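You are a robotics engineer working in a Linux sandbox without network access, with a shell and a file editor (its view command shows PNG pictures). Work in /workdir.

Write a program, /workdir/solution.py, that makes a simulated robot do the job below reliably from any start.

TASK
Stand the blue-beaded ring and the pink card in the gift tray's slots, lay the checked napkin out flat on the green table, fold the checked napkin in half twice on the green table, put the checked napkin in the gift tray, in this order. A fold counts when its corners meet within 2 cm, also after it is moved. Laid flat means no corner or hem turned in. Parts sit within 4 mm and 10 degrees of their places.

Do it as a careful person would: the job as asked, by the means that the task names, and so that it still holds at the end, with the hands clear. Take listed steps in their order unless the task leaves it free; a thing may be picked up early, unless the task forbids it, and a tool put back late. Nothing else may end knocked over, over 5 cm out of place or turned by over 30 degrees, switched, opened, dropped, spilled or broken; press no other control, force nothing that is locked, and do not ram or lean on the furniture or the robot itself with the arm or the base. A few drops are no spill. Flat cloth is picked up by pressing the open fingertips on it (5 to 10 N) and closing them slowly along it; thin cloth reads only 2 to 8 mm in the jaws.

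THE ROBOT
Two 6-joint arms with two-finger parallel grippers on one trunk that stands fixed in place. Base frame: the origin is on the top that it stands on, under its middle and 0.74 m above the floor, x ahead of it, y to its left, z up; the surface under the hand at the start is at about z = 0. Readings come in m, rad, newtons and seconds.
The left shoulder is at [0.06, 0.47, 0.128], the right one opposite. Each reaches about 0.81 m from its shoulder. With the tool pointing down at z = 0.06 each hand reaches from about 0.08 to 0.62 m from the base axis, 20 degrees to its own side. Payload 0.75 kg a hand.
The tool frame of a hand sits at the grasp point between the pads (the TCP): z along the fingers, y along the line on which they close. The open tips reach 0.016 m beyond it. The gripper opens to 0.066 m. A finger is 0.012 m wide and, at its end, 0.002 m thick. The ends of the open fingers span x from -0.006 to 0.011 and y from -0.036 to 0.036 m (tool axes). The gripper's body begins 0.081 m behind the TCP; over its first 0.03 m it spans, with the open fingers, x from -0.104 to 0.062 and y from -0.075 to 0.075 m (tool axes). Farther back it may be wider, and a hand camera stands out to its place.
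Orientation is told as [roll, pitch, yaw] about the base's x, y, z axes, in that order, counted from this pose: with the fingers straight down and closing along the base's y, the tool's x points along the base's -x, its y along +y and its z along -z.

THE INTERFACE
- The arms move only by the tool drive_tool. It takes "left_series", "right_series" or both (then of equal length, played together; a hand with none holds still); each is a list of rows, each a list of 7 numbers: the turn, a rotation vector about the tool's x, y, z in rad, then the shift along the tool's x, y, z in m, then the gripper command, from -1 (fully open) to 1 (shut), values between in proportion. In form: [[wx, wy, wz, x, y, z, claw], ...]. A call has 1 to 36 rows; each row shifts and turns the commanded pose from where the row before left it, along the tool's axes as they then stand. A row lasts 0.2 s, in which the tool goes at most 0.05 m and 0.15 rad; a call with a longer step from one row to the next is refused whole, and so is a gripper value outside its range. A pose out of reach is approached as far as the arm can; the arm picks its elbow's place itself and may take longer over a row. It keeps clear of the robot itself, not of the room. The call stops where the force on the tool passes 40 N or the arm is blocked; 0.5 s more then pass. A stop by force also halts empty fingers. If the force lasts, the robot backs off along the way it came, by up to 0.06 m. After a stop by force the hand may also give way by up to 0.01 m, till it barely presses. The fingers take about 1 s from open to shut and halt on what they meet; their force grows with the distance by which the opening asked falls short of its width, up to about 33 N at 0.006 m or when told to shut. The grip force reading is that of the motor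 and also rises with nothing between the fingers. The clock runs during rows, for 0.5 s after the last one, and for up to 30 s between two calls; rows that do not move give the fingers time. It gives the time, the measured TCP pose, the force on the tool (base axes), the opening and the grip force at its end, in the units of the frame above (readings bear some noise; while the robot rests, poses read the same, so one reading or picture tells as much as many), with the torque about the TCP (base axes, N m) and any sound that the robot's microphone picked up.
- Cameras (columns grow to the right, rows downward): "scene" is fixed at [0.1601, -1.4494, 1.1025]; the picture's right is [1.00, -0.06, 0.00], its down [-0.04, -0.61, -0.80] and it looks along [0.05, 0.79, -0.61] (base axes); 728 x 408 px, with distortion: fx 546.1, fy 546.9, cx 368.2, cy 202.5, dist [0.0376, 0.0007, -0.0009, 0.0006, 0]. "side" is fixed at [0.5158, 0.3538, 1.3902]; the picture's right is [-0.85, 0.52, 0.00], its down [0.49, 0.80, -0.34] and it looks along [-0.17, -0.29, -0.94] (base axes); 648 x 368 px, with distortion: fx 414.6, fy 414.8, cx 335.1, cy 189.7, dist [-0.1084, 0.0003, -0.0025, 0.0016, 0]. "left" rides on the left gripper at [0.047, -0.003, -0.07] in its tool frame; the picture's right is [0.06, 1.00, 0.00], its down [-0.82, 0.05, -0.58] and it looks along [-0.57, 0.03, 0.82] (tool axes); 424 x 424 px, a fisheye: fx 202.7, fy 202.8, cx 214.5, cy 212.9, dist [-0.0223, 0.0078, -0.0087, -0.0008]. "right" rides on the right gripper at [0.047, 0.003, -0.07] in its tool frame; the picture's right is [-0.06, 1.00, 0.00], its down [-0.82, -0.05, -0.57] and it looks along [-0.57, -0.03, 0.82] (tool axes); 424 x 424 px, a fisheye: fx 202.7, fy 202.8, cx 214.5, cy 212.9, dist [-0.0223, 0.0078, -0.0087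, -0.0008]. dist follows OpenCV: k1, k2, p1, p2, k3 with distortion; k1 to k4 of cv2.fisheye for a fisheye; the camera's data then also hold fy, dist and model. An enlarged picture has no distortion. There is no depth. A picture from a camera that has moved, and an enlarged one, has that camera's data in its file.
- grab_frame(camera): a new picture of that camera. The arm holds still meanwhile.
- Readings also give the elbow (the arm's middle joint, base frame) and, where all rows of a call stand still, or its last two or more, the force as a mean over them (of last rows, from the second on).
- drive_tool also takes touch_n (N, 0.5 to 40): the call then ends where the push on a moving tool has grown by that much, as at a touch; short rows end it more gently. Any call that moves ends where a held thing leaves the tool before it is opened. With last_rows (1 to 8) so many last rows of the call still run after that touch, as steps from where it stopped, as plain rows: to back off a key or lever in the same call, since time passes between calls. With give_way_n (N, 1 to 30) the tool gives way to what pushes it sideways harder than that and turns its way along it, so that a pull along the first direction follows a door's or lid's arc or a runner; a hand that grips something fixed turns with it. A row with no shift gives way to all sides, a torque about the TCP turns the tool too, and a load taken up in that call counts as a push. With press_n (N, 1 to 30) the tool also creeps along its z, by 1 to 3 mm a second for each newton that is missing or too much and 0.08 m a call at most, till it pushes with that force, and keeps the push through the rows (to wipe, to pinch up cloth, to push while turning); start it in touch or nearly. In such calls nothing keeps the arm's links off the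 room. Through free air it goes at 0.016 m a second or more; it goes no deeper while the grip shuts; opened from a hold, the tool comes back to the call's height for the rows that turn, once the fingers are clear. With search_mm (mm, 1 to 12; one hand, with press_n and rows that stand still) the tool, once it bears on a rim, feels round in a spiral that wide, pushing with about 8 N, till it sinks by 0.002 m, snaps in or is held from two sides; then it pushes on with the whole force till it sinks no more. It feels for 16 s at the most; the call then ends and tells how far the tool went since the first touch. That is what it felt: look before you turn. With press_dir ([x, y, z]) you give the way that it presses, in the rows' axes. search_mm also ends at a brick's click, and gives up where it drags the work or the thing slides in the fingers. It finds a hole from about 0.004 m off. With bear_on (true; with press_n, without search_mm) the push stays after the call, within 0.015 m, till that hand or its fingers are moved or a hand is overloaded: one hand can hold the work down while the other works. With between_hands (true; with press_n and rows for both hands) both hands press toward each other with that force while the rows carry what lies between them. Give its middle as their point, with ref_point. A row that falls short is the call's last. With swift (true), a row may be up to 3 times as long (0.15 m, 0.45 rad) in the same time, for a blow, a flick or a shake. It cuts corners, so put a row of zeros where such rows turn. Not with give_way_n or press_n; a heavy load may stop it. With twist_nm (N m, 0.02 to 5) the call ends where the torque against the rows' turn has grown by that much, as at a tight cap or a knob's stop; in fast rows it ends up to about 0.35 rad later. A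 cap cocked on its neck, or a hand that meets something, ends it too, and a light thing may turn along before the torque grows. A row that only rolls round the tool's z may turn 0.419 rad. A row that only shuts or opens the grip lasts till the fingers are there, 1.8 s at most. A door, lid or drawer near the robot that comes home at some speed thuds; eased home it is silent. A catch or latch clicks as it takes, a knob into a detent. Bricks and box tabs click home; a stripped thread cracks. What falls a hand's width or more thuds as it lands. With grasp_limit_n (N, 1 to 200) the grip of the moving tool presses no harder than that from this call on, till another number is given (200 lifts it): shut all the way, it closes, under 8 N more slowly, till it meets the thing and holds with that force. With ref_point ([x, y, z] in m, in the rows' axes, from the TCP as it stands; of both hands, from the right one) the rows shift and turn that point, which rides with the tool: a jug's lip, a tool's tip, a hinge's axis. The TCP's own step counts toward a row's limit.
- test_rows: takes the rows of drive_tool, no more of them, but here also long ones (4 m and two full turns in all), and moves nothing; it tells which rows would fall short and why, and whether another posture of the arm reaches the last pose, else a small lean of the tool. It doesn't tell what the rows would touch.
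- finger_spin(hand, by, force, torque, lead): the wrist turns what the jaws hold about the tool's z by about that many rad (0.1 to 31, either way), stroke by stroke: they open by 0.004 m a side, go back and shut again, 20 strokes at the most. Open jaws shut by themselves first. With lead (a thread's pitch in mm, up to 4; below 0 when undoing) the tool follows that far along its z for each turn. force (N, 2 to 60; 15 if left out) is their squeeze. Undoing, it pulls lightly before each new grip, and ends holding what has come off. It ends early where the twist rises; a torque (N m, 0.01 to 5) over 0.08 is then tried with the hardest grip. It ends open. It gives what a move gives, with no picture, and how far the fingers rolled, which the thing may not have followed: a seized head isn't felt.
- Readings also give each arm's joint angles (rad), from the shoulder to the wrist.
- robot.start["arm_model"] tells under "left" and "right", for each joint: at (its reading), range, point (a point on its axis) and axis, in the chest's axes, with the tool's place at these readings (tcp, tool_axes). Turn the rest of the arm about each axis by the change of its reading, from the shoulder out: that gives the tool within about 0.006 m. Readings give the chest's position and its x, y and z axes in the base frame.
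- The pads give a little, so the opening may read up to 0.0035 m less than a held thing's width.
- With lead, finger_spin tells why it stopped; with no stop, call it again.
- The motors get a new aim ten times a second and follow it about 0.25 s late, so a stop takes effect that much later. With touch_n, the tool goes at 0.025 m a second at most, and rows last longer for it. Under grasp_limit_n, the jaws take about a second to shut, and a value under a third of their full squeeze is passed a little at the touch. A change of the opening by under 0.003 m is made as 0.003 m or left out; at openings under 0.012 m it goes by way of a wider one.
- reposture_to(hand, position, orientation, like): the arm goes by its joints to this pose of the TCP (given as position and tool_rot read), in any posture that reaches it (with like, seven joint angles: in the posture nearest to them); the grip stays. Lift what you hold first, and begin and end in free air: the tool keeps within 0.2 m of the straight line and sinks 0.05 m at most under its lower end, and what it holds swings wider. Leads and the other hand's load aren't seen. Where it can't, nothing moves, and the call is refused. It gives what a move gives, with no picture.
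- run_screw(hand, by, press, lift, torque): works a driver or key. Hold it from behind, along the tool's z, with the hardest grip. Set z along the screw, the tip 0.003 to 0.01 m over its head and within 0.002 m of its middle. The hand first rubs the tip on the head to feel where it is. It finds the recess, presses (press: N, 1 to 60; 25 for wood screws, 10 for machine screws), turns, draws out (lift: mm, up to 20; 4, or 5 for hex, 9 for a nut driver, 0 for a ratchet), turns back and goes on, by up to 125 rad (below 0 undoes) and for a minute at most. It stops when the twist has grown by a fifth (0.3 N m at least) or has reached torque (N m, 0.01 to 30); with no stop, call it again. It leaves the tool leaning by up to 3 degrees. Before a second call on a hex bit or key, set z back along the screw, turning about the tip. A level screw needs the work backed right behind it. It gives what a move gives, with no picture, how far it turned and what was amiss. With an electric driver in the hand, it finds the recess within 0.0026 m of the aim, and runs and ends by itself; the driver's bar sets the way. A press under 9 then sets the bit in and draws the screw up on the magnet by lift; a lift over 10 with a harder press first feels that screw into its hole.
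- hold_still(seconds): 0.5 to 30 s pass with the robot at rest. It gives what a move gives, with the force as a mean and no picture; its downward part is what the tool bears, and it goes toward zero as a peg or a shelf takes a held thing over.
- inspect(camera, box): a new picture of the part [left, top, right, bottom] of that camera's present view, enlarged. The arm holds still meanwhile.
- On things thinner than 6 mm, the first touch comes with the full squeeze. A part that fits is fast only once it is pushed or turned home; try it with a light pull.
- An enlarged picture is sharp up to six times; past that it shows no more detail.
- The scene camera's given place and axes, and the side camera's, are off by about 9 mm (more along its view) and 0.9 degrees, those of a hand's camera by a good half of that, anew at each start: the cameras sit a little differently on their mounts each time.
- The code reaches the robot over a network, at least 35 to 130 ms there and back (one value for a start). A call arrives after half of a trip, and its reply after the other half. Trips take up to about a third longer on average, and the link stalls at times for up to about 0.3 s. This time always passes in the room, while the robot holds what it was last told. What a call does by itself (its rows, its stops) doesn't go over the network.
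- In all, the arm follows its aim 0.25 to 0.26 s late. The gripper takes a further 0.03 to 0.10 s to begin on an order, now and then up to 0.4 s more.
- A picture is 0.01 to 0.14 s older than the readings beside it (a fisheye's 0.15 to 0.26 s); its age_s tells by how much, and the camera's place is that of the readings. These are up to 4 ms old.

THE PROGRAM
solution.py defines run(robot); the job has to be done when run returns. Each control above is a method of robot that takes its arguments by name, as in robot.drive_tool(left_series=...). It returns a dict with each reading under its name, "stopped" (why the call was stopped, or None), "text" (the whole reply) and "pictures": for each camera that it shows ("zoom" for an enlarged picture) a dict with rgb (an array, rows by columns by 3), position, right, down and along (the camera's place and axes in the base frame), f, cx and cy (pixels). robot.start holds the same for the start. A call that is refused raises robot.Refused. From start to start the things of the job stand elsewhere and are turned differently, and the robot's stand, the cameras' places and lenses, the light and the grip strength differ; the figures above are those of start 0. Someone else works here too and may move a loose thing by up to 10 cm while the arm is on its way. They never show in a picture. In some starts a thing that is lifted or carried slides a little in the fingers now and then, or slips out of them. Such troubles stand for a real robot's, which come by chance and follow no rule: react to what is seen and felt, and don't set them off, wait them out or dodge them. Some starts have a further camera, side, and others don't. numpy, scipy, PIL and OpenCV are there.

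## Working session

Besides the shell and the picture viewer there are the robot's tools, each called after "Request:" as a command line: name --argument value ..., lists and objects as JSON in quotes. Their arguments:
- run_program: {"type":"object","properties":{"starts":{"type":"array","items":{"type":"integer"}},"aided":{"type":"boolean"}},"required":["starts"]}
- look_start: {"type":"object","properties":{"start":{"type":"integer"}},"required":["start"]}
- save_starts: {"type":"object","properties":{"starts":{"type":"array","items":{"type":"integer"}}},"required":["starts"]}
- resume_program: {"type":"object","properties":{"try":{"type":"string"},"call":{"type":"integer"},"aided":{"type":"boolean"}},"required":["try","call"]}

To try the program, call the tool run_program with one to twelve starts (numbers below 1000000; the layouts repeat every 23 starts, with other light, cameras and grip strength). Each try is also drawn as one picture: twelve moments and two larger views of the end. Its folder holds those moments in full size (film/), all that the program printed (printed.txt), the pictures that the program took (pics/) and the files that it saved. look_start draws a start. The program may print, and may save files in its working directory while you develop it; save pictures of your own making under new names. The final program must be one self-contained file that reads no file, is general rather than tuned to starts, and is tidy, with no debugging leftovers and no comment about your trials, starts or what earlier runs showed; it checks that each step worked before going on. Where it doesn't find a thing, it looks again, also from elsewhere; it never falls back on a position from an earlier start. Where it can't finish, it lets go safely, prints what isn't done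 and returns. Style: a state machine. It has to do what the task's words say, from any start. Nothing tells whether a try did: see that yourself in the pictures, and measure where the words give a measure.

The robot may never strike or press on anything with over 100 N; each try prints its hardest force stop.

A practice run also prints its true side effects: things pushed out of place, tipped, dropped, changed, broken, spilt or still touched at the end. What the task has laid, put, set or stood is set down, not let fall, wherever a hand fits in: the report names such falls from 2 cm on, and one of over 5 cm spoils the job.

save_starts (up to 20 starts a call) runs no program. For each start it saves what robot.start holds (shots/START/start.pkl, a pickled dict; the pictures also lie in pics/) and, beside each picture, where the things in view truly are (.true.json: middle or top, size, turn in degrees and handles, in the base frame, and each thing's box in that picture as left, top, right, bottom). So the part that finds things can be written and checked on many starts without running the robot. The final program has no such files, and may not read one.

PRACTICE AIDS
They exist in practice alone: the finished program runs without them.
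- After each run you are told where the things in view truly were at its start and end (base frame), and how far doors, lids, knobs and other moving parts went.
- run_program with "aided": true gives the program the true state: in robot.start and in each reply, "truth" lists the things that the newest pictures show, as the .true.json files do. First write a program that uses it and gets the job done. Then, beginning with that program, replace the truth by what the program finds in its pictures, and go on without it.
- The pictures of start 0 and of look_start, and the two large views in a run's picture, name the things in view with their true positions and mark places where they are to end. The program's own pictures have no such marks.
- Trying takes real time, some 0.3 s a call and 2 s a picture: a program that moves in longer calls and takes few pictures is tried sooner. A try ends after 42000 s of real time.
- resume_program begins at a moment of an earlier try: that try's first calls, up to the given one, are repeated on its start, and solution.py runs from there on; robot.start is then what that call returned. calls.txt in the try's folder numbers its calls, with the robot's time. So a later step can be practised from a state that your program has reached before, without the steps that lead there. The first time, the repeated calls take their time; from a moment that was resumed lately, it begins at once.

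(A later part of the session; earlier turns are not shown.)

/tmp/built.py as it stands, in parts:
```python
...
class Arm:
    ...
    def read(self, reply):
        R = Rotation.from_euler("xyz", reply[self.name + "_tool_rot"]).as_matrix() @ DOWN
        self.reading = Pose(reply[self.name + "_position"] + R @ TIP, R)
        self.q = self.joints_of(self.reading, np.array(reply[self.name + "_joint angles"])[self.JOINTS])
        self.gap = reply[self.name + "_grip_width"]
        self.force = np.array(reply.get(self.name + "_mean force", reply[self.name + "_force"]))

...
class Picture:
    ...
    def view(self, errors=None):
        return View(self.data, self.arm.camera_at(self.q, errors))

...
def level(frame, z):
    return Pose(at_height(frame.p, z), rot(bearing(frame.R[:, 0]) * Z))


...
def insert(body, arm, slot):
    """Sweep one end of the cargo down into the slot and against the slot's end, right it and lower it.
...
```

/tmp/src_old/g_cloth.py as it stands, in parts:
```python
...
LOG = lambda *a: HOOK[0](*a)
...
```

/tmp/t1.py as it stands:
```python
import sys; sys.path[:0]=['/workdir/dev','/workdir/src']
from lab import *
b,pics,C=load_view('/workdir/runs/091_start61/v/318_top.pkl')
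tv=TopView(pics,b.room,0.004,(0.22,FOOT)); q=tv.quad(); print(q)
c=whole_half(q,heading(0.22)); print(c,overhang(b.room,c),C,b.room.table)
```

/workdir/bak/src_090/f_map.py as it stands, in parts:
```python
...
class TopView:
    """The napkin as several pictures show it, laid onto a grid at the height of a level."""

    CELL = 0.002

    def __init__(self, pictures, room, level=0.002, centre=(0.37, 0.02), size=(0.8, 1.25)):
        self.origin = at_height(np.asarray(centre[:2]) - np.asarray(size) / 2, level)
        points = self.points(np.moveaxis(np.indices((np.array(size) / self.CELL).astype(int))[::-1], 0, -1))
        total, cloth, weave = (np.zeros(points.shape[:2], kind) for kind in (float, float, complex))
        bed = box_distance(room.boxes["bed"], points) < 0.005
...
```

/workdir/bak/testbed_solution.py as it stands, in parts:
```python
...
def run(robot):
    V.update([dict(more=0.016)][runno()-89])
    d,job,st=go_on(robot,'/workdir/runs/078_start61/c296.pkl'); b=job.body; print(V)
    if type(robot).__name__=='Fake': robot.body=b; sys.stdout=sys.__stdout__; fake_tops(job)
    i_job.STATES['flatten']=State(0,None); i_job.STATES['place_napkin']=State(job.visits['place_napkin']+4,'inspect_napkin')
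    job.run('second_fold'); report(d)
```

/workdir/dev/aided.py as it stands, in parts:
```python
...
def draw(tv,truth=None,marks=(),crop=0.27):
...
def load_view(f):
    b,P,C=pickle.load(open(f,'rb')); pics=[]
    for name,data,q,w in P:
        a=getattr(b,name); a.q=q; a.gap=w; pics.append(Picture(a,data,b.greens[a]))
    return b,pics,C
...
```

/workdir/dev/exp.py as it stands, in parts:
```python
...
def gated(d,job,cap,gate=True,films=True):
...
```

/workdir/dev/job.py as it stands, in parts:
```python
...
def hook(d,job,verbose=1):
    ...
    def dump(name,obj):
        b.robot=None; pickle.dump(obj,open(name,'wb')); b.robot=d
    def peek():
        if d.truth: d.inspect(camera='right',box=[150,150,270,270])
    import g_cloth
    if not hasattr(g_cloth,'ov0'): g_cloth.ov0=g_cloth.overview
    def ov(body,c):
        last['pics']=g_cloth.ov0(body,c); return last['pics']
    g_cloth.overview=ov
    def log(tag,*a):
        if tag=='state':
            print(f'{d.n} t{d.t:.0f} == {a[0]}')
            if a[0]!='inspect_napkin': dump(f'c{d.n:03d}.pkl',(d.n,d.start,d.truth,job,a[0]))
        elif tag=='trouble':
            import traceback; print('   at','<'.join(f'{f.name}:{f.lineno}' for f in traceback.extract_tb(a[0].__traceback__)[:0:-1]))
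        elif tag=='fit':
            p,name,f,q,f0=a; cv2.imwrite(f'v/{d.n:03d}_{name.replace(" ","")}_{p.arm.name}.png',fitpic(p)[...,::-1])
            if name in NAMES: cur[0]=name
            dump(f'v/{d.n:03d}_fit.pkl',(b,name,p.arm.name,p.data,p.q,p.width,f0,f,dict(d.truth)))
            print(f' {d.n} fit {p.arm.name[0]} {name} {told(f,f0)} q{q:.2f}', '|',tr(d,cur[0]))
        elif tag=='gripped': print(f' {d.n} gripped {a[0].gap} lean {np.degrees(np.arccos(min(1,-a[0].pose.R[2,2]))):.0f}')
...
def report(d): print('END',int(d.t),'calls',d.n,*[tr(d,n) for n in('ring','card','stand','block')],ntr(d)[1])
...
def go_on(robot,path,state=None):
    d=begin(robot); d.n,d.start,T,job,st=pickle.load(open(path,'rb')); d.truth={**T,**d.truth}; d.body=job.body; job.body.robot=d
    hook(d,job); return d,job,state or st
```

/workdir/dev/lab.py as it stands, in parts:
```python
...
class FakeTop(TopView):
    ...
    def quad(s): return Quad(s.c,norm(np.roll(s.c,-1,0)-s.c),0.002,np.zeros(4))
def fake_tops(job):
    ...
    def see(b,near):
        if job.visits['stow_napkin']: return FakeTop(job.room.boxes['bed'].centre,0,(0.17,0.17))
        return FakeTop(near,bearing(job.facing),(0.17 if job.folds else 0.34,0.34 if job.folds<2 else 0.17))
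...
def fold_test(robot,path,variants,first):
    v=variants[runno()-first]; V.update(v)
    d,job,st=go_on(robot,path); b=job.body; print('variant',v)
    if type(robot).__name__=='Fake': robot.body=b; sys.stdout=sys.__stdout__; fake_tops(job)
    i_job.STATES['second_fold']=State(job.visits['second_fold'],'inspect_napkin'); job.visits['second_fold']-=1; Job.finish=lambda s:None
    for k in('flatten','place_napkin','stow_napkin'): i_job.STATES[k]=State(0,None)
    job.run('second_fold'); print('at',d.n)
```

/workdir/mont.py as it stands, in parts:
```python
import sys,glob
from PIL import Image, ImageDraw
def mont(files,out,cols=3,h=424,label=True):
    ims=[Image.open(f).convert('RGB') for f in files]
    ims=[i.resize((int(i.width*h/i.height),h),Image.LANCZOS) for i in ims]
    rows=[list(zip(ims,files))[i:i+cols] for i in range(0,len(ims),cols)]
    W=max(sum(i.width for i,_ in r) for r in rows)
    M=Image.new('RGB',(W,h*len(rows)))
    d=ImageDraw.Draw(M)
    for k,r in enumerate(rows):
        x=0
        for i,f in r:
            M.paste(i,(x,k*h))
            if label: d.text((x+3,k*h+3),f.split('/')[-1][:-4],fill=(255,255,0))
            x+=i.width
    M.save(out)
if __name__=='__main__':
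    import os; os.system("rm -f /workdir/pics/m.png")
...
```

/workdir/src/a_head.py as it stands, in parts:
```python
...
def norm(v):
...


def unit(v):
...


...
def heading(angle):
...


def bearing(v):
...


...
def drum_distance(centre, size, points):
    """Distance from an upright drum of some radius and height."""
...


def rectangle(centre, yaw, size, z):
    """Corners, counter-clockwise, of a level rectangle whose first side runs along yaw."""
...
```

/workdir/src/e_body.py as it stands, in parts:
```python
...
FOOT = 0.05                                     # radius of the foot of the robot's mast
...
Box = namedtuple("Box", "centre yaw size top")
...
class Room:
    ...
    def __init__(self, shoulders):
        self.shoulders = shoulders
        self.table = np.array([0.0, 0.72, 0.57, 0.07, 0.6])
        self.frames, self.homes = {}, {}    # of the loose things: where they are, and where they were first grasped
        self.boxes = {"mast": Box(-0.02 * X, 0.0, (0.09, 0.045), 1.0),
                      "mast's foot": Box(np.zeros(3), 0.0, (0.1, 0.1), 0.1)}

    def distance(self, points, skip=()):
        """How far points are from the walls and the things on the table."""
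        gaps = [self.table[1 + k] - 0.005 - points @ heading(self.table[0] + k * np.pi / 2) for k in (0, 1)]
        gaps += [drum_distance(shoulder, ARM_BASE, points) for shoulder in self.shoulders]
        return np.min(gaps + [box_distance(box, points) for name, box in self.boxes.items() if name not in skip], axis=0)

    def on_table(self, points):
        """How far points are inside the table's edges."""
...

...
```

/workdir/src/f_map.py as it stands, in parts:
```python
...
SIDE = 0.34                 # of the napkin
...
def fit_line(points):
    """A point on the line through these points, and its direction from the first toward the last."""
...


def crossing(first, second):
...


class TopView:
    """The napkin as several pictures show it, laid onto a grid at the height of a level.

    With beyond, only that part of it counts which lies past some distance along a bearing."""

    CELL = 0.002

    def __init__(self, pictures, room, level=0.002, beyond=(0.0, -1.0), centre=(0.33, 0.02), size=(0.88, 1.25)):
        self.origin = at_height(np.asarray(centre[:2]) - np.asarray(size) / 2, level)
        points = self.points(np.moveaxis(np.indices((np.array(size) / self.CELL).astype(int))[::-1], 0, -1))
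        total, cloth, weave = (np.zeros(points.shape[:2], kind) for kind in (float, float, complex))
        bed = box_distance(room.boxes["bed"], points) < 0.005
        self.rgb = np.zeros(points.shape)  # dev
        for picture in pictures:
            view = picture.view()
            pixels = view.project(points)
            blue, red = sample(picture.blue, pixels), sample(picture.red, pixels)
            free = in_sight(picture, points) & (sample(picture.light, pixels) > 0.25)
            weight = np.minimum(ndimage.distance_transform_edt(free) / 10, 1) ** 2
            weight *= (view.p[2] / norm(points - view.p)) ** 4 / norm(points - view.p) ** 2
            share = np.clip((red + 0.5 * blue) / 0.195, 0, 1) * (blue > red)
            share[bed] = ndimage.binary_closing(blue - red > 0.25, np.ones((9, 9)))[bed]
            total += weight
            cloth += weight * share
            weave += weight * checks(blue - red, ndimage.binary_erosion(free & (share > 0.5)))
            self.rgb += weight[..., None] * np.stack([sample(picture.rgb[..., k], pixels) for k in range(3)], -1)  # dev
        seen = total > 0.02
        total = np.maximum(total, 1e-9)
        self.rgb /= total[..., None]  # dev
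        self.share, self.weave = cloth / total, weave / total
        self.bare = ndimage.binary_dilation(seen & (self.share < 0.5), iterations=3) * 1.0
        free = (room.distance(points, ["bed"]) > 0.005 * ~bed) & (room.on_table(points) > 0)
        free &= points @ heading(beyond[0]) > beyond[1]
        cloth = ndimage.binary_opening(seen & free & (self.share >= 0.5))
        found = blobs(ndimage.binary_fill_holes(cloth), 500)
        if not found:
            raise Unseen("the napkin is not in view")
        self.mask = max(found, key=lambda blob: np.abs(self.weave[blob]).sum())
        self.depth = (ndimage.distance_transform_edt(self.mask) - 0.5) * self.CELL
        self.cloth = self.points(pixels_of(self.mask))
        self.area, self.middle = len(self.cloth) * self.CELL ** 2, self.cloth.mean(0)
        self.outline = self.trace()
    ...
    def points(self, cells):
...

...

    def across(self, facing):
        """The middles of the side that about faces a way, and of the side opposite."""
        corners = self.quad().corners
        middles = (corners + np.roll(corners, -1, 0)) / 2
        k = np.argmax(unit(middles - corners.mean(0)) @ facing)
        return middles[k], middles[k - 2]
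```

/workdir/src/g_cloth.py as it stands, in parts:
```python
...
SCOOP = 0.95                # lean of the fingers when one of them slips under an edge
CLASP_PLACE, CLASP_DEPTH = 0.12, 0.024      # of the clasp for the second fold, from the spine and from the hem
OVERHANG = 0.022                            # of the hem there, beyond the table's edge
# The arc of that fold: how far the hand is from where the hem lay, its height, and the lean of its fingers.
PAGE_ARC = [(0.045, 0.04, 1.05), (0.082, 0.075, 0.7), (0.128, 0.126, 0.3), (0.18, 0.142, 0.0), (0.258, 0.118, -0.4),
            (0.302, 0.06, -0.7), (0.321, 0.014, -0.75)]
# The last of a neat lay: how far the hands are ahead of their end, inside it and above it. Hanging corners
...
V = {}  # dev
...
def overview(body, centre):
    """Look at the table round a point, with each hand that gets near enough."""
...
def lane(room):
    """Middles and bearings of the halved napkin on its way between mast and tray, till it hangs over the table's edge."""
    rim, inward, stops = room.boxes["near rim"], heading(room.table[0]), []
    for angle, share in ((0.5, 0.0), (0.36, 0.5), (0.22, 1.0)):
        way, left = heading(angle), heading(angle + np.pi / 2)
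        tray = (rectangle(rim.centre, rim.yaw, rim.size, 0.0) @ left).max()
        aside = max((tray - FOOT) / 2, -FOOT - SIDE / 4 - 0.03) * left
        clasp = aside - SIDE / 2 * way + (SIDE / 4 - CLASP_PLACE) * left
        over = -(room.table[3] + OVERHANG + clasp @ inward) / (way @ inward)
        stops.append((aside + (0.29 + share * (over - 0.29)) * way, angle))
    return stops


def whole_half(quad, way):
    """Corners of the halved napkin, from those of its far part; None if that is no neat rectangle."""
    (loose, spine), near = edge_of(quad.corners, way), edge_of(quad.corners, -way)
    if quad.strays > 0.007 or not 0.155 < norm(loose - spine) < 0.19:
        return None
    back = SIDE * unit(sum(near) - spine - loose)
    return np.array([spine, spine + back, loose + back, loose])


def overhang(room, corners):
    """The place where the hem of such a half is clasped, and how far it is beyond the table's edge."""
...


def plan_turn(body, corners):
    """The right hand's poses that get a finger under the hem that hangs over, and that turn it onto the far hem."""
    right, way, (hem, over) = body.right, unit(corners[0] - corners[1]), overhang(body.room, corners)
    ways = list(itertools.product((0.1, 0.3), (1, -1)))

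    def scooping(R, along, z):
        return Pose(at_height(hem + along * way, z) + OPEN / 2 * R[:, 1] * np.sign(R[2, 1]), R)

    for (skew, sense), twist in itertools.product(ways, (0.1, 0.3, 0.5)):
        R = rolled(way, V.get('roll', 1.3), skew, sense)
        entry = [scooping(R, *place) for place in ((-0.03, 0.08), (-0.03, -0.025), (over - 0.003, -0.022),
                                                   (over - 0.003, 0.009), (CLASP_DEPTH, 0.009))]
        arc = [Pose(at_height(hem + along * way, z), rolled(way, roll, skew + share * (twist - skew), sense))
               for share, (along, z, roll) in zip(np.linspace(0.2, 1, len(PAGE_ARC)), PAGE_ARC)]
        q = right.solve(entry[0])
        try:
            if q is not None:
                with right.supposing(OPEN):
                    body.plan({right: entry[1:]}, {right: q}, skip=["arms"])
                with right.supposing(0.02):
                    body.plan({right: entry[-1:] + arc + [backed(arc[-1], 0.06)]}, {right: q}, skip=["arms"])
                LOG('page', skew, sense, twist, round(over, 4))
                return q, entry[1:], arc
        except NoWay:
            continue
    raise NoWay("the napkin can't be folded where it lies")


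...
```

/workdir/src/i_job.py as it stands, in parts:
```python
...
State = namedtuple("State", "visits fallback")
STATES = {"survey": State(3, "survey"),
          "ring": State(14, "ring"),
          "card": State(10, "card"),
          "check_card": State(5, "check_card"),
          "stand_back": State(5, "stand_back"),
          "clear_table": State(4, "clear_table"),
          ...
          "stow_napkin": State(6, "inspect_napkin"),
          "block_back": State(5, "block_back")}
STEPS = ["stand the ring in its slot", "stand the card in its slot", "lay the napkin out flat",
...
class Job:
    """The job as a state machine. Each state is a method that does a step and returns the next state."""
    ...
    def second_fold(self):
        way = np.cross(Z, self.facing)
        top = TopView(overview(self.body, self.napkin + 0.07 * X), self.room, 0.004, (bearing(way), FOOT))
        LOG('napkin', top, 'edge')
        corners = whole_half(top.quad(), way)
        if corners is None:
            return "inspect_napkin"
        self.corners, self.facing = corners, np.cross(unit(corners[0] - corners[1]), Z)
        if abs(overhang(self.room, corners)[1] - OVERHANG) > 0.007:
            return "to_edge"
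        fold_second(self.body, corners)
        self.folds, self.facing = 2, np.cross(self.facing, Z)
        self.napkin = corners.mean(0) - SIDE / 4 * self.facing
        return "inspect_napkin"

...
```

```bash
cd /workdir; sed -i 's/^    g_cloth.overview=ov/    g_cloth.overview=i_job.overview=ov/' dev/job.py; sed -i 's/318_top/324_top/' /tmp/t1.py; python /tmp/t1.py
cat > solution.py <<'EOF'
import sys; sys.path.insert(0,'/workdir/dev')
from lab import *
@guarded
def run(robot):
    d,job,st=go_on(robot,'/workdir/runs/091_start61/c315.pkl'); b=job.body; print(V)
    gated(d,job,10,gate=True,films=False)
    for k in('flatten','stow_napkin','place_napkin'): i_job.STATES[k]=State(0,None)
    i_job.STATES['second_fold']=State(job.visits['second_fold']+1,'inspect_napkin'); Job.finish=lambda s:None
    job.run('second_fold'); report(d)
EOF
```

```text
Quad(corners=array([[ 0.0887, -0.0152,  0.004 ],
       [ 0.0935, -0.2086,  0.004 ],
       [ 0.4631, -0.1995,  0.004 ],
       [ 0.4584, -0.0061,  0.004 ]]), sides=array([0., 0., 0., 0.]), strays=1.0, cuts=array([1., 1., 1., 1.]))
Traceback (most recent call last):
  File "/tmp/t1.py", line 5, in <module>
    c=whole_half(q,heading(0.22)); print(c,overhang(b.room,c),C,b.room.table)
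                                           ~~~~~~~~^^^^^^^^^^
  File "/workdir/src/g_cloth.py", line 556, in overhang
    hem = corners[1] + CLASP_PLACE * unit(corners[2] - corners[1])
          ~~~~~~~^^^
TypeError: 'NoneType' object is not subscriptable
```

```bash
cd /workdir; cat > /tmp/t1.py <<'EOF'
import sys; sys.path[:0]=['/workdir/dev','/workdir/src']
from lab import *
b,pics,C=load_view('/workdir/runs/091_start61/v/324_top.pkl')
tv=TopView(pics,b.room,0.004,(0.22,FOOT)); q=tv.quad(); print(q)
cv2.imwrite('pics/a.png',draw(tv,C)); 
for i,p in enumerate(pics): cv2.imwrite(f'pics/b{i}.png',p.data['rgb'][...,::-1])
cv2.imwrite('pics/c.png',cv2.resize((tv.share*255).astype(np.uint8)[:,150:400],None,fx=2,fy=2))
print(b.room.boxes)
EOF
python /tmp/t1.py; python mont.py 4 424 pics/a.png pics/c.png pics/b0.png pics/b1.png
```

```text
Quad(corners=array([[ 0.0887, -0.0152,  0.004 ],
       [ 0.0935, -0.2086,  0.004 ],
       [ 0.4631, -0.1995,  0.004 ],
       [ 0.4584, -0.0061,  0.004 ]]), sides=array([0., 0., 0., 0.]), strays=1.0, cuts=array([1., 1., 1., 1.]))
{'mast': Box(centre=array([-0.02, -0.  , -0.  ]), yaw=0.0, size=(0.09, 0.045), top=1.0), "mast's foot": Box(centre=array([0., 0., 0.]), yaw=0.0, size=(0.1, 0.1), top=0.1), 'bed': Box(centre=array([ 0.305, -0.33 ,  0.   ]), yaw=np.float64(0.0), size=(0.24, 0.24), top=0.005), 'slots': Box(centre=array([ 0.4525, -0.33  ,  0.    ]), yaw=np.float64(0.0), size=(0.055, 0.25), top=0.031), 'near rim': Box(centre=array([ 0.1825, -0.33  ,  0.    ]), yaw=np.float64(0.0), size=(0.005, 0.25), top=0.031), 'left rim': Box(centre=array([ 0.33  , -0.2075,  0.    ]), yaw=np.float64(0.0), size=(0.3, 0.005), top=0.031), 'right rim': Box(centre=array([ 0.33  , -0.4525,  0.    ]), yaw=np.float64(0.0), size=(0.3, 0.005), top=0.031), 'block':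 Box(centre=array([0.1242, 0.2935, 0.    ]), yaw=np.float64(1.8388295040179685), size=(0.099, 0.037), top=np.float64(0.03)), 'ring': Box(centre=array([ 0.4555, -0.2716,  0.    ]), yaw=np.float64(-1.5671736778419676), size=(0.088, 0.058), top=np.float64(0.08907027221785895)), 'card': Box(centre=array([ 0.4555, -0.3906,  0.    ]), yaw=np.float64(1.5722321012822085), size=(0.078, 0.01), top=0.073), 'stand': Box(centre=array([0.265 , 0.4448, 0.    ]), yaw=np.float64(2.26758651774049), size=(0.099, 0.031), top=np.float64(0.027481910402702748))}
```

View /workdir/pics/m.png

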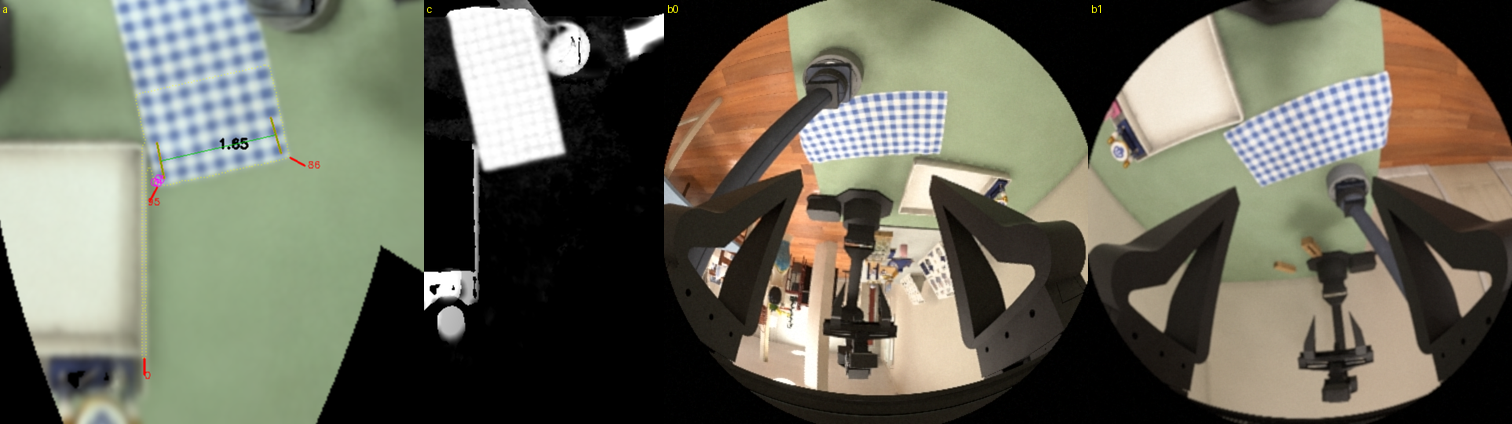

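```bash
cd /workdir; python - <<'EOF'
def sub(path, old, new, count=1):
    s=open(path).read(); assert s.count(old)>=1,(path,old); open(path,'w').write(s.replace(old,new,count))
sub('src/f_map.py','''            weight = np.minimum(ndimage.distance_transform_edt(free) / 10, 1) ** 2
''','''            weight = np.minimum(ndimage.distance_transform_edt(free) / 10, 1) ** 2
            for z in (0.015, 0.03):
                weight[free] *= room.distance(points[free] + (view.p - points[free]) * z / view.p[2], ["bed"]) > 0.004
''')
EOF
cat >> /tmp/t1.py <<'EOF'
t=time.time(); tv=TopView(pics,b.room,0.004,(0.22,FOOT)); print(time.time()-t)
c=whole_half(q,heading(0.22)); print(c,overhang(b.room,c),C,b.room.table)
EOF
python /tmp/t1.py | grep -v mast
```

```text
Quad(corners=array([[ 0.0886, -0.0369,  0.004 ],
       [ 0.1267, -0.208 ,  0.004 ],
       [ 0.2459, -0.1842,  0.004 ],
       [ 0.2078, -0.0116,  0.004 ]]), sides=array([0.1754, 0.1216, 0.1768, 0.1218]), strays=np.float64(0.003588341468267758), cuts=array([0.0026, 0.0018, 0.0062, 0.0035]))
2.154930591583252
[[ 0.2078 -0.0116  0.004 ]
 [-0.1252 -0.0802  0.004 ]
 [-0.0871 -0.2528  0.004 ]
 [ 0.2459 -0.1842  0.004 ]] (array([-0.0993, -0.1973,  0.    ]), np.float64(0.015024589407077044)) [[ 0.239 -0.183  0.006]
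 [-0.088 -0.26   0.001]
 [-0.091 -0.255  0.001]
 [ 0.24  -0.18   0.003]] [-0.0041  0.7462  0.6335  0.0835  0.6201]
```

```bash
cd /workdir; grep -n "\bFOOT\b" src/*.py; cat dev/build.py
```

```text
src/e_body.py:8:FOOT = 0.05                                     # radius of the foot of the robot's mast
src/g_cloth.py:538:        aside = max((tray - FOOT) / 2, -FOOT - SIDE / 4 - 0.03) * left
src/h_parts.py:5:FOOT = 0.078                    # length of the ring's and the card's lower edge
src/h_parts.py:175:    length, radius, foot = (0.092, 0.011, 0) if ring else (FOOT + 0.004, 0.008, 0) if name == "card" else (0.108, 0.018, -0.004)
src/h_parts.py:425:        corner = Pose(np.array([FOOT / 2 + along, 0, z]), rot(tilt * Y))
src/h_parts.py:426:        return compose(compose(compose(slot, corner), Pose(-FOOT / 2 * X, np.eye(3))), inverse(held))
src/h_parts.py:429:        LOG('slot', arm, tag, compose(inverse(slot), compose(compose(arm.pose, held), Pose(FOOT / 2 * X, np.eye(3)))))
src/h_parts.py:493:        body.room.boxes["card"] = Box(slot.p, bearing(slot.R[:, 0]), (FOOT, 0.01), SLOT_FLOOR + CARD_SIZE[1])
src/i_job.py:221:        top = TopView(overview(self.body, self.napkin + 0.07 * X), self.room, 0.004, (bearing(way), FOOT))
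"""concatenate src into a single file"""
import re,sys
order='a_head b_arm c_picture d_calib e_body f_things f_map g_cloth h_parts i_job'.split()
out=[]
for name in order:
    lines=open(f'/workdir/src/{name}.py').read().split('\n'); skip=None; kept=[]
    for l in lines:
        ind=len(l)-len(l.lstrip())
        if skip is not None:
            if l.strip()=='' or ind>skip: continue
            skip=None
        if re.match(r'from [a-z]_\w+ import \*',l) or l.strip().startswith('LOG('): continue
        if l.rstrip().endswith('# dev'):
            if l.strip().startswith('def '): skip=ind
            continue
        kept.append(l.rstrip())
    out.append('\n'.join(kept).strip('\n'))
text='\n\n\n'.join(out)+'\n'
text=re.sub(r'\n{4,}','\n\n\n',text)
assert 'LOG' not in text and '# dev' not in text
compile(text,'solution.py','exec')
import ast,collections
tree=ast.parse(text); names=collections.Counter()
for n in tree.body:
    if isinstance(n,(ast.FunctionDef,ast.ClassDef)): names[n.name]+=1
    elif isinstance(n,ast.Assign):
        for t in n.targets:
            for x in ast.walk(t):
                if isinstance(x,ast.Name): names[x.id]+=1
assert max(names.values())==1,[k for k,v in names.items() if v>1]
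used=collections.Counter(x.id if isinstance(x,ast.Name) else x.attr for x in ast.walk(tree) if isinstance(x,(ast.Name,ast.Attribute)) and isinstance(x.ctx,ast.Load))
meths=[m.name for n in tree.body if isinstance(n,ast.ClassDef) for m in n.body if isinstance(m,ast.FunctionDef) and not m.name.startswith('__')]
print('unused:',[k for k in list(names)+meths if not used[k] and '"%s"'%k not in text and k!='run'])
assert 'V.get' not in text and 'V[' not in text
open(sys.argv[1] if len(sys.argv)>1 else '/workdir/solution.py','w').write(text)
print(len(text.split('\n')),'lines')
```

```bash
cd /workdir; python - <<'EOF'
def sub(path, old, new, count=1):
    s=open(path).read(); assert s.count(old)>=1,(path,old); open(path,'w').write(s.replace(old,new,count))
sub('src/e_body.py','''FOOT = 0.05                                     # radius of the foot of the robot's mast
''','''MAST_FOOT = np.array([0.052, 0.1])              # and the foot of the robot's mast
''')
sub('src/e_body.py','''        self.boxes = {"mast": Box(-0.02 * X, 0.0, (0.09, 0.045), 1.0),
                      "mast's foot": Box(np.zeros(3), 0.0, (0.1, 0.1), 0.1)}
''','''        self.boxes = {"mast": Box(-0.02 * X, 0.0, (0.09, 0.045), 1.0)}
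''')
sub('src/e_body.py','''for shoulder in self.shoulders]
''','''for shoulder in self.shoulders]
        gaps += [drum_distance(0.0, MAST_FOOT, points)]
''')
sub('src/f_map.py','''        free &= points @ heading(beyond[0]) > beyond[1]
''','')
sub('src/f_map.py',' beyond=(0.0, -1.0),','')
sub('src/f_map.py','''laid onto a grid at the height of a level.

    With beyond, only that part of it counts which lies past some distance along a bearing."""''','''laid onto a grid at the height of a level."""''')
sub('src/f_map.py','''    def across(self, facing):''','''    def side(self, a, b):
        """The line that the outline follows near a stretch from a to b; None unless it is straight there."""
        along = (self.outline - a) @ unit(b - a)
        near = (np.abs(np.cross(unit(b - a), self.outline - a)[:, 2]) < 0.025) & (along > 0) & (along < norm(b - a))
        points = self.outline[near][np.argsort(along[near])]
        if len(points) < 0.8 * norm(b - a) / self.CELL:
            return None
        middle, direction = fit_line(points)
        return (middle, direction) if np.abs(np.cross(direction, points - middle)[:, 2]).max() < 0.007 else None

    def across(self, facing):''')
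s=open('src/g_cloth.py').read()
a=s.index('def whole_half('); b=s.index('def plan_turn(')
s=s[:a]+'''def half_at_edge(top, middle, way):
    """Corners of the halved napkin that was slid to a place at the table's edge; None if it doesn't lie neatly there."""
    left = np.cross(Z, way)
    loose, hem, spine = (top.side(*(middle + np.reshape(ends, (2, 2)) @ [way, left])) for ends in (
        (-0.11, -0.085, 0.14, -0.085), (0.17, -0.055, 0.17, 0.055), (0.06, 0.085, 0.14, 0.085)))
    if not (loose and hem and spine):
        return None
    way, left = loose[1], np.cross(Z, loose[1])
    far = crossing((loose[0] + CLASP_PLACE * left, way), hem)
    return rectangle(far - SIDE / 2 * way + (SIDE / 4 - CLASP_PLACE) * left, bearing(way), (SIDE, SIDE / 2), 0.0)


def overhang(room, corners):
    """The place where the hem of such a half is clasped, and how far it is beyond the table's edge."""
    hem = corners[0] + CLASP_PLACE * unit(corners[3] - corners[0])
    return hem, -room.on_table(hem)


'''+s[b:]
s=s.replace("body.right, unit(corners[0] - corners[1]), overhang","body.right, unit(corners[1] - corners[0]), overhang")
s=s.replace("max((tray - FOOT) / 2, -FOOT - SIDE / 4 - 0.03) * left","max((tray - MAST_FOOT[0]) / 2, -MAST_FOOT[0] - SIDE / 4 - 0.03) * left")
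s=s.replace("(SIDE / 4 - CLASP_PLACE) * left\n        over","(CLASP_PLACE - SIDE / 4) * left\n        over")
s=s.replace("CLASP_PLACE, CLASP_DEPTH = 0.12, 0.024      # of the clasp for the second fold, from the spine and from the hem","CLASP_PLACE, CLASP_DEPTH = 0.055, 0.024     # of the clasp for the second fold, from the open edge and from the hem")
open('src/g_cloth.py','w').write(s)
sub('src/i_job.py','''        way = np.cross(Z, self.facing)
        top = TopView(overview(self.body, self.napkin + 0.07 * X), self.room, 0.004, (bearing(way), FOOT))
        LOG('napkin', top, 'edge')
        corners = whole_half(top.quad(), way)
''','''        top = TopView(overview(self.body, self.napkin + 0.07 * X), self.room, 0.004)
        LOG('napkin', top, 'edge')
        corners = half_at_edge(top, self.napkin, np.cross(Z, self.facing))
''')
sub('src/i_job.py',"np.cross(unit(corners[0] - corners[1]), Z)","unit(corners[0] - corners[3])")
sub('dev/job.py',"""    hook(d,job); return d,job,state or st""","""    job.room.boxes.pop("mast's foot",None); hook(d,job); return d,job,state or st""")
EOF
cat > /tmp/t1.py <<'EOF'
import sys; sys.path[:0]=['/workdir/dev','/workdir/src']
from lab import *
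b,pics,C=load_view('/workdir/runs/091_start61/v/324_top.pkl'); b.room.boxes.pop("mast's foot")
tv=TopView(pics,b.room,0.004); cen,a=lane(b.room)[-1]; print(cen)
c=half_at_edge(tv,cen,heading(a)); print(c,overhang(b.room,c),C,b.room.table,bearing(c[1]-c[0]))
print(plan_turn(b,c))
EOF
python /tmp/t1.py | head -12
```

```text
[ 0.053  -0.1374  0.    ]
[[-0.0845 -0.2599  0.    ]
 [ 0.2462 -0.1811  0.    ]
 [ 0.2068 -0.0157  0.    ]
 [-0.1239 -0.0945  0.    ]] (array([-0.0973, -0.2064,  0.    ]), np.float64(0.012955187616919439)) [[ 0.239 -0.183  0.006]
 [-0.088 -0.26   0.001]
 [-0.091 -0.255  0.001]
 [ 0.24  -0.18   0.003]] [-0.0041  0.7462  0.6335  0.0835  0.6201] 0.2338629295585964
(array([ 2.6657,  0.5098,  1.7926, -0.8594,  1.8986,  1.0483]), [Pose(p=array([-0.1179, -0.2113,  0.0068]), R=array([[ 0.3242, -0.2602,  0.9095],
       [-0.9456, -0.062 ,  0.3193],
       [-0.0267, -0.9636, -0.2662]])), Pose(p=array([-0.079 , -0.202 ,  0.0098]), R=array([[ 0.3242, -0.2602,  0.9095],
       [-0.9456, -0.062 ,  0.3193],
```

```bash
cd /workdir; python - <<'EOF'
def sub(path, old, new, count=1):
    s=open(path).read(); assert s.count(old)>=1,(path,old); open(path,'w').write(s.replace(old,new,count))
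sub('src/g_cloth.py','OVERHANG = 0.022 ','OVERHANG = 0.023 ')
sub('src/g_cloth.py','room.table[3] + OVERHANG + clasp','room.table[3] + OVERHANG + 0.006 + clasp')
sub('src/i_job.py','- OVERHANG) > 0.007','- OVERHANG) > 0.009')
EOF
cat > solution.py <<'EOF'
import sys; sys.path.insert(0,'/workdir/dev')
from lab import *
@guarded
def run(robot):
    d,job,st=go_on(robot,'/workdir/runs/078_start61/c296.pkl'); b=job.body; print(V)
    gated(d,job,10,gate=True,films=False)
    i_job.STATES['flatten']=State(0,None); i_job.STATES['stow_napkin']=State(0,None); job.visits['second_fold']=0; Job.finish=lambda s:None
    i_job.STATES['second_fold']=State(3,'inspect_napkin')
    job.corners=job.top.quad().corners
    job.run('place_napkin'); report(d)
EOF
```

```text
(no output)
```

Request:
resume_program --try "078_start61" --call 296 --aided true

```text
start 61: the program ran to its end; ended at 547 s after 43 calls; force stops 0; side effects: none; picture: runs/092_start61/film.png
truly, at the start (base frame, m): blue-beaded ring middle [0.087, 0.217, 0.038], turned 177.0 degrees; pink card middle [0.257, 0.444, 0.038], turned -51.0 degrees; checked napkin middle [0.426, 0.271, 0.022], its own corners [[0.341, 0.341, 0.001], [0.37, 0.213, 0.001], [0.39, 0.226, 0.025], [0.544, 0.361, 0.001]], 21% lying open; green table top [0.33, 0.005, 0.0], turned -90.0 degrees; gift tray top [0.305, -0.33, 0.005], turned -90.0 degrees; card stand middle [0.258, 0.444, 0.013], turned -51.0 degrees; ring block middle [0.123, 0.29, 0.015], turned -74.0 degrees; gift tray middle [0.33, -0.33, 0.016], turned -90.0 degrees
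truly, at the end (base frame, m): blue-beaded ring middle [0.454, -0.27, 0.051], turned 90.0 degrees; pink card middle [0.454, -0.39, 0.043], turned 90.0 degrees; checked napkin middle [0.149, -0.124, 0.004], its own corners [[0.232, -0.187, 0.004], [0.251, -0.176, 0.001], [0.251, -0.172, 0.002], [0.233, -0.184, 0.002]], 27% lying open; green table top [0.33, 0.005, 0.0], turned -90.0 degrees; gift tray top [0.306, -0.33, 0.005], turned -90.0 degrees; ring block middle [0.123, 0.29, 0.015], turned -74.0 degrees; gift tray middle [0.331, -0.33, 0.016], turned -90.0 degrees
```

```bash
cd /workdir; cat runs/092_start61/out.txt; ls runs/092_start61/v
```

```text
{}
296 t480 == place_napkin
 303 slid [421  51   6] 0.0480 [241 -53   6] 0.0477 | [512  -4   7] [ 218 -156    1] [ 214 -153    1] [513  -1   4]
304 t492 == inspect_napkin
 307 NAP area 0.0608 dev 2 sides [177 342 177 342] folds (1, 1) | open 0.51 top 9 pairs 4 5 [ 218 -157    1] [ 214 -154    1] [514   0   7] [514   3   4] cuts [4 4 5 3]
307 t495 == to_edge
 314 slid [ 152 -112    6] 0.0481 [ -53 -162    6] 0.0478 | [ 231 -186    7] [ -95 -259    0] [ -97 -254   -1] [ 233 -183    4]
315 t514 == second_fold
 318 NAP area 0.0558 dev 18 sides [186 334 175 286] folds (None, 1) | open 0.49 top 9 pairs 4 7 [ -97 -260   -2] [ -99 -255   -6] [ 231 -186    6] [ 232 -183    3] cuts [4 7 5 3]
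  page 0.1 1 0.1 0.0211
 322 cloth before [-125 -213    9] 0.0660 | [ 231 -186    6] [ -97 -260   -2] [ -99 -255   -6] [ 232 -183    3]
 325 cloth under [ -79 -201    9] 0.0660 | [ 231 -186    6] [ -97 -260   -2] [ -99 -255   -6] [ 232 -183    3]
 328 cloth in [ -73 -200   40] 0.0660 | [ 231 -186    6] [ -99 -257    1] [-101 -251    0] [ 232 -183    3]
 331 cloth clasped [ -62 -197   40] 0.0020 | [ 231 -186    6] [ -83 -249   35] [ -91 -238   29] [ 232 -183    3]
 333 cloth turned [ 206 -134   15] 0.0020 | [ 232 -187    5] [ 246 -174   19] [ 243 -173   28] [ 233 -184    3]
 336 cloth left [ 240 -133   65] 0.0200 | [ 232 -187    4] [ 251 -176    1] [ 251 -172    2] [ 233 -184    2]
336 t543 == inspect_napkin
 339 NAP area 0.0312 dev 3 sides [175 171 179 190] folds (None, None) | open 0.27 top 25 worst 24 [ 232 -187    4] [ 251 -172    2] [ 233 -184    2] [ 251 -176    1] cuts [ 4  5 12 28]
END 547 calls 339 ring [ 454 -270   51] y90 t0 card [ 454 -390   43] y90 t0 stand [256 443  13] y-50 t0 block [123 290  15] y-74 t0 open 0.27 top 25 worst 24 [ 232 -187    4] [ 251 -172    2] [ 233 -184    2] [ 251 -176    1]
303_slid_scene.png
307_top.pkl
307_top.png
314_slid_scene.png
318_top.pkl
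318_top.png
321_before_right.png
322_before_scene.png
324_under_right.png
325_under_scene.png
327_in_right.png
328_in_scene.png
331_clasped_scene.png
333_turned_scene.png
336_left_scene.png
339_top.pkl
339_top.png
```

```bash
cd /workdir; cd runs/092_start61/v; python /workdir/mont.py 3 400 321_before_right.png 324_under_right.png 327_in_right.png 325_under_scene.png 331_clasped_scene.png 333_turned_scene.png 336_left_scene.png 339_top.png; ls -la /workdir/pics/m.png pics 2>/dev/null
```

```text
-rw-r--r-- 1 agent agent 2474057 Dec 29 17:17 /workdir/pics/m.png
```

View /workdir/pics/m.png

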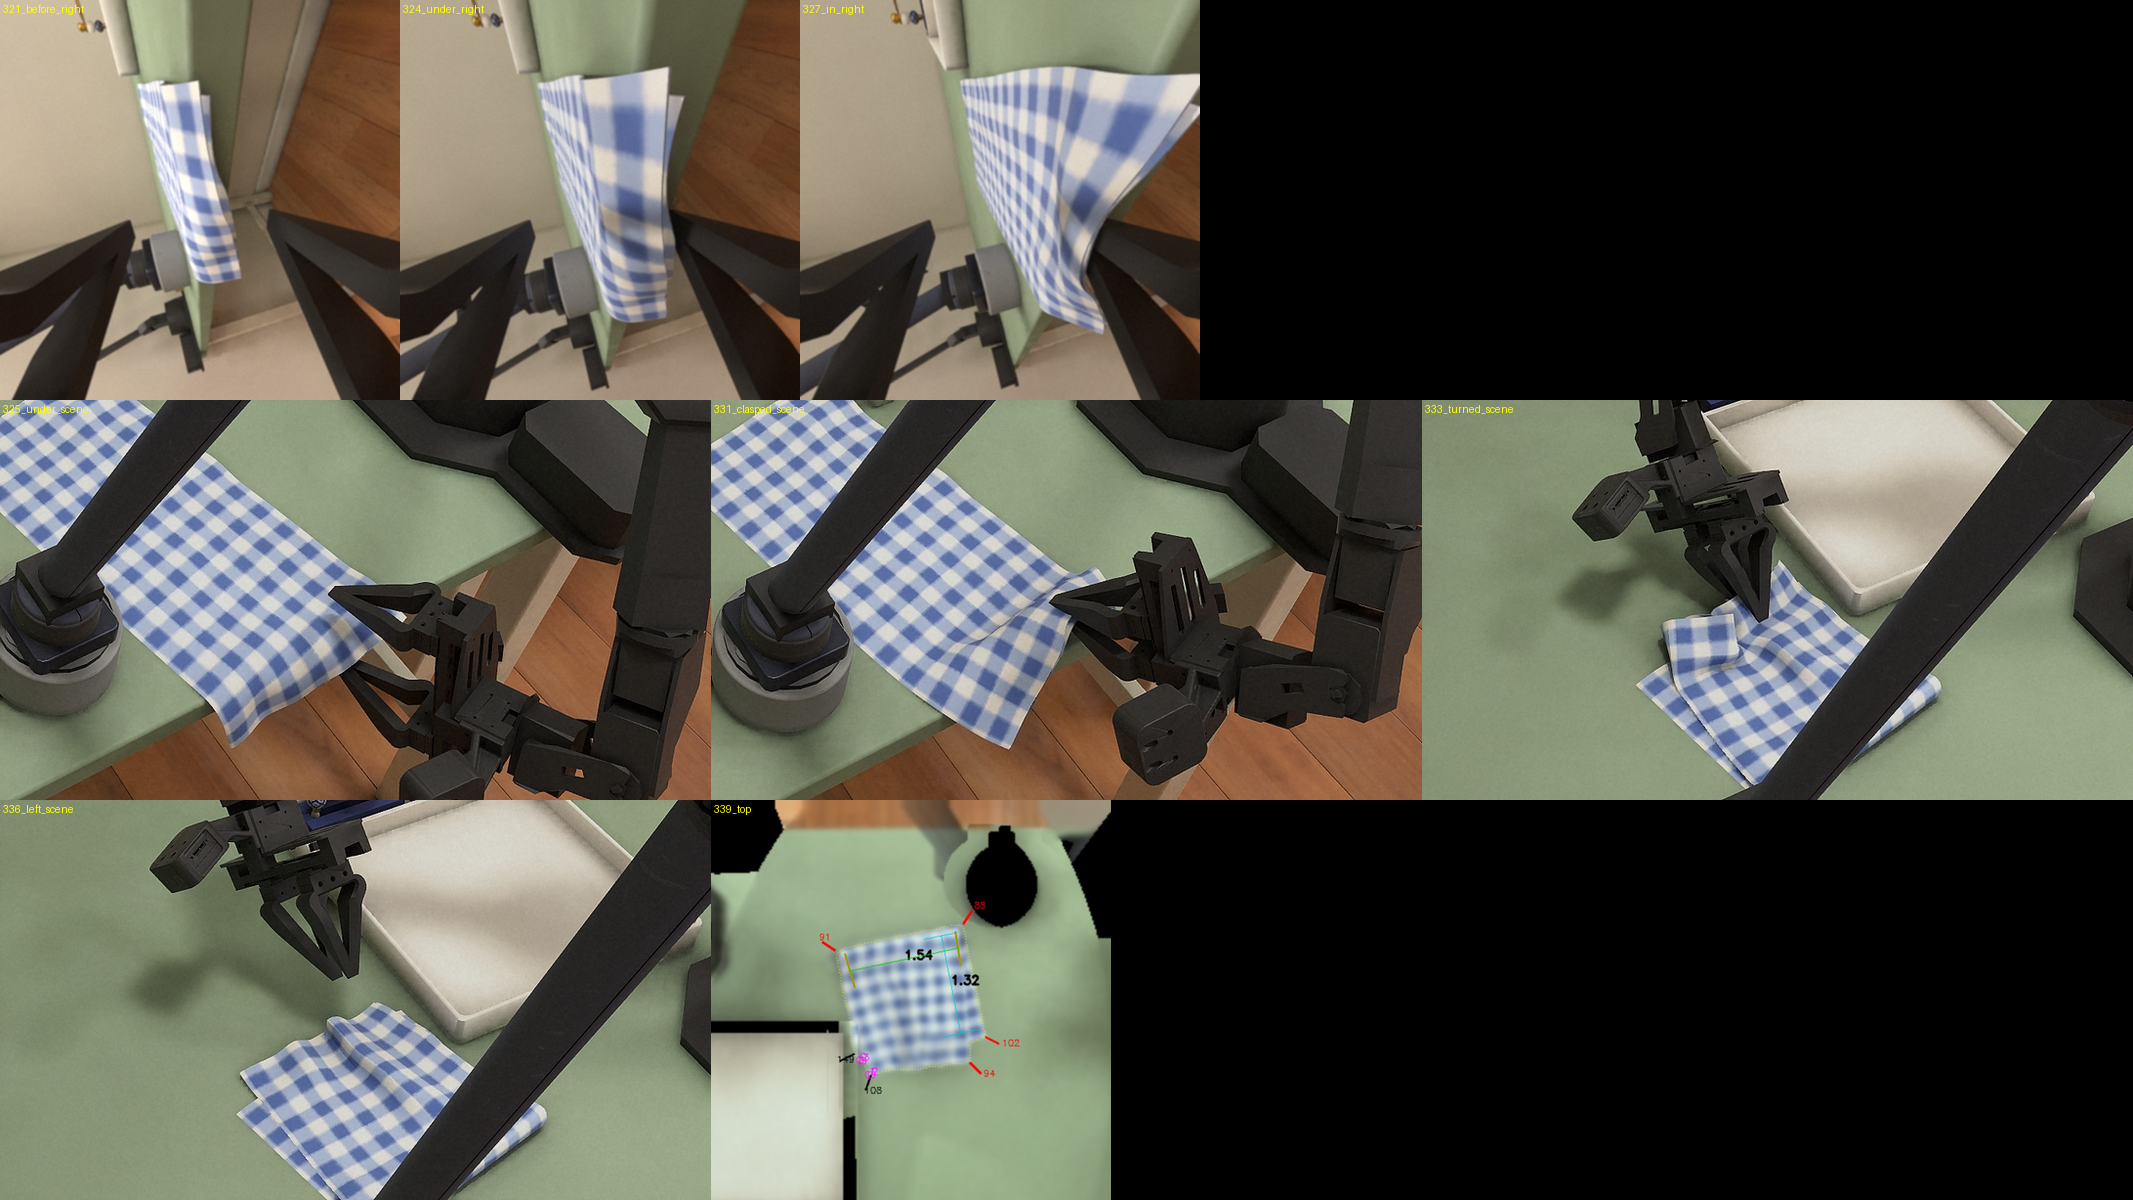

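```bash
cd /workdir; python - <<'EOF'
def sub(path, old, new, count=1):
    s=open(path).read(); assert s.count(old)>=1,(path,old); open(path,'w').write(s.replace(old,new,count))
sub('src/g_cloth.py','CLASP_DEPTH = 0.055, 0.024','CLASP_DEPTH = 0.08, 0.024 ')
sub('src/g_cloth.py','''(0.128, 0.126, 0.3), (0.18, 0.142, 0.0), (0.258, 0.118, -0.4),
            (0.302, 0.06, -0.7), (0.321, 0.014, -0.75)]''','''(0.128, 0.122, 0.3), (0.175, 0.135, 0.0), (0.245, 0.112, -0.4),
            (0.287, 0.058, -0.7), (0.304, 0.014, -0.75)]''')
EOF
cat > solution.py <<'EOF'
import sys; sys.path.insert(0,'/workdir/dev')
from lab import *
@guarded
def run(robot):
    V['quick']=1
    d,job,st=go_on(robot,'/workdir/runs/078_start61/c296.pkl'); b=job.body; print(V)
    gated(d,job,10,gate=True,films=False)
    i_job.STATES['flatten']=State(0,None); job.visits['second_fold']=0; Job.finish=lambda s:None
    i_job.STATES['second_fold']=State(3,'inspect_napkin'); i_job.STATES['block_back']=State(0,None)
    job.corners=job.top.quad().corners
    job.run('place_napkin'); report(d)
EOF
```

```text
(no output)
```

Request:
resume_program --try "078_start61" --call 296 --aided true

```text
start 61: the program ran to its end; ended at 547 s after 37 calls; force stops 0; side effects: none; picture: runs/093_start61/film.png
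truly, at the start (base frame, m): blue-beaded ring middle [0.087, 0.217, 0.038], turned 177.0 degrees; pink card middle [0.257, 0.444, 0.038], turned -51.0 degrees; checked napkin middle [0.426, 0.271, 0.022], its own corners [[0.341, 0.341, 0.001], [0.37, 0.213, 0.001], [0.39, 0.226, 0.025], [0.544, 0.361, 0.001]], 21% lying open; green table top [0.33, 0.005, 0.0], turned -90.0 degrees; gift tray top [0.305, -0.33, 0.005], turned -90.0 degrees; card stand middle [0.258, 0.444, 0.013], turned -51.0 degrees; ring block middle [0.123, 0.29, 0.015], turned -74.0 degrees; gift tray middle [0.33, -0.33, 0.016], turned -90.0 degrees
truly, at the end (base frame, m): blue-beaded ring middle [0.454, -0.27, 0.051], turned 90.0 degrees; pink card middle [0.454, -0.39, 0.043], turned 90.0 degrees; checked napkin middle [0.144, -0.122, 0.003], its own corners [[0.241, -0.186, 0.006], [0.24, -0.163, 0.005], [0.24, -0.171, 0.009], [0.242, -0.184, 0.003]], 26% lying open; green table top [0.33, 0.005, 0.0], turned -90.0 degrees; gift tray top [0.306, -0.33, 0.005], turned -90.0 degrees; gift tray middle [0.331, -0.33, 0.016], turned -90.0 degrees; ring block middle [0.123, 0.29, 0.015], turned -74.0 degrees
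```

```bash
cd /workdir; cat runs/093_start61/out.txt; cd runs/093_start61/v; python /workdir/mont.py 4 330 $(ls *.png | tail -n +4)
```

```text
{'quick': 1}
296 t480 == place_napkin
 303 slid [421  50   6] 0.0480 [240 -53   6] 0.0478 | [514  -3   7] [ 216 -157    1] [ 213 -154    1] [514   0   4]
304 t492 == inspect_napkin
 307 NAP area 0.0613 dev 2 sides [177 345 177 345] folds (1, 1) | open 0.51 top 9 pairs 4 6 [ 217 -159    1] [ 213 -155    1] [514  -1   6] [515   2   4] cuts [5 4 5 3]
307 t495 == to_edge
 314 slid [ 158 -112    6] 0.0478 [ -46 -162    5] 0.0476 | [ 241 -186    6] [ -87 -259    1] [ -89 -254    1] [ 243 -183    3]
315 t514 == second_fold
 318 NAP area 0.0579 dev 20 sides [188 345 175 294] folds (None, 1) | open 0.51 top 8 pairs 4 5 [ -90 -260    1] [ -92 -256    1] [ 240 -186    6] [ 242 -183    3] cuts [5 9 4 3]
  page 0.1 1 0.1 0.0169
 320 cloth before [-121 -189    8] 0.0660 | [ 240 -186    6] [ -90 -260    1] [ -92 -256    1] [ 242 -183    3]
 321 cloth under [ -79 -178    9] 0.0660 | [ 240 -186    6] [ -90 -260    1] [ -92 -256    1] [ 242 -183    3]
 322 cloth in [ -70 -175   40] 0.0660 | [ 240 -186    6] [ -91 -258    1] [ -94 -254    1] [ 242 -183    3]
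 325 cloth clasped [ -59 -172   40] 0.0018 | [ 240 -186    6] [ -88 -240   14] [ -92 -234   14] [ 242 -183    3]
 327 cloth turned [ 193 -112   14] 0.0018 | [ 241 -186    7] [ 240 -162    6] [ 237 -171   19] [ 242 -184    3]
 330 cloth left [ 227 -110   64] 0.0198 | [ 241 -186    6] [ 240 -163    5] [ 240 -171    9] [ 242 -184    3]
330 t543 == inspect_napkin
 333 NAP area 0.0312 dev 2 sides [178 174 177 175] folds (2, None) | open 0.26 top 22 worst 23 [ 240 -171    9] [ 241 -186    6] [ 240 -163    5] [ 242 -184    3] cuts [4 3 4 4]
END 546 calls 333 ring [ 454 -270   51] y90 t0 card [ 454 -390   43] y90 t0 stand [256 443  13] y-50 t0 block [123 290  15] y-74 t0 open 0.26 top 22 worst 23 [ 240 -171    9] [ 241 -186    6] [ 240 -163    5] [ 242 -184    3]
```

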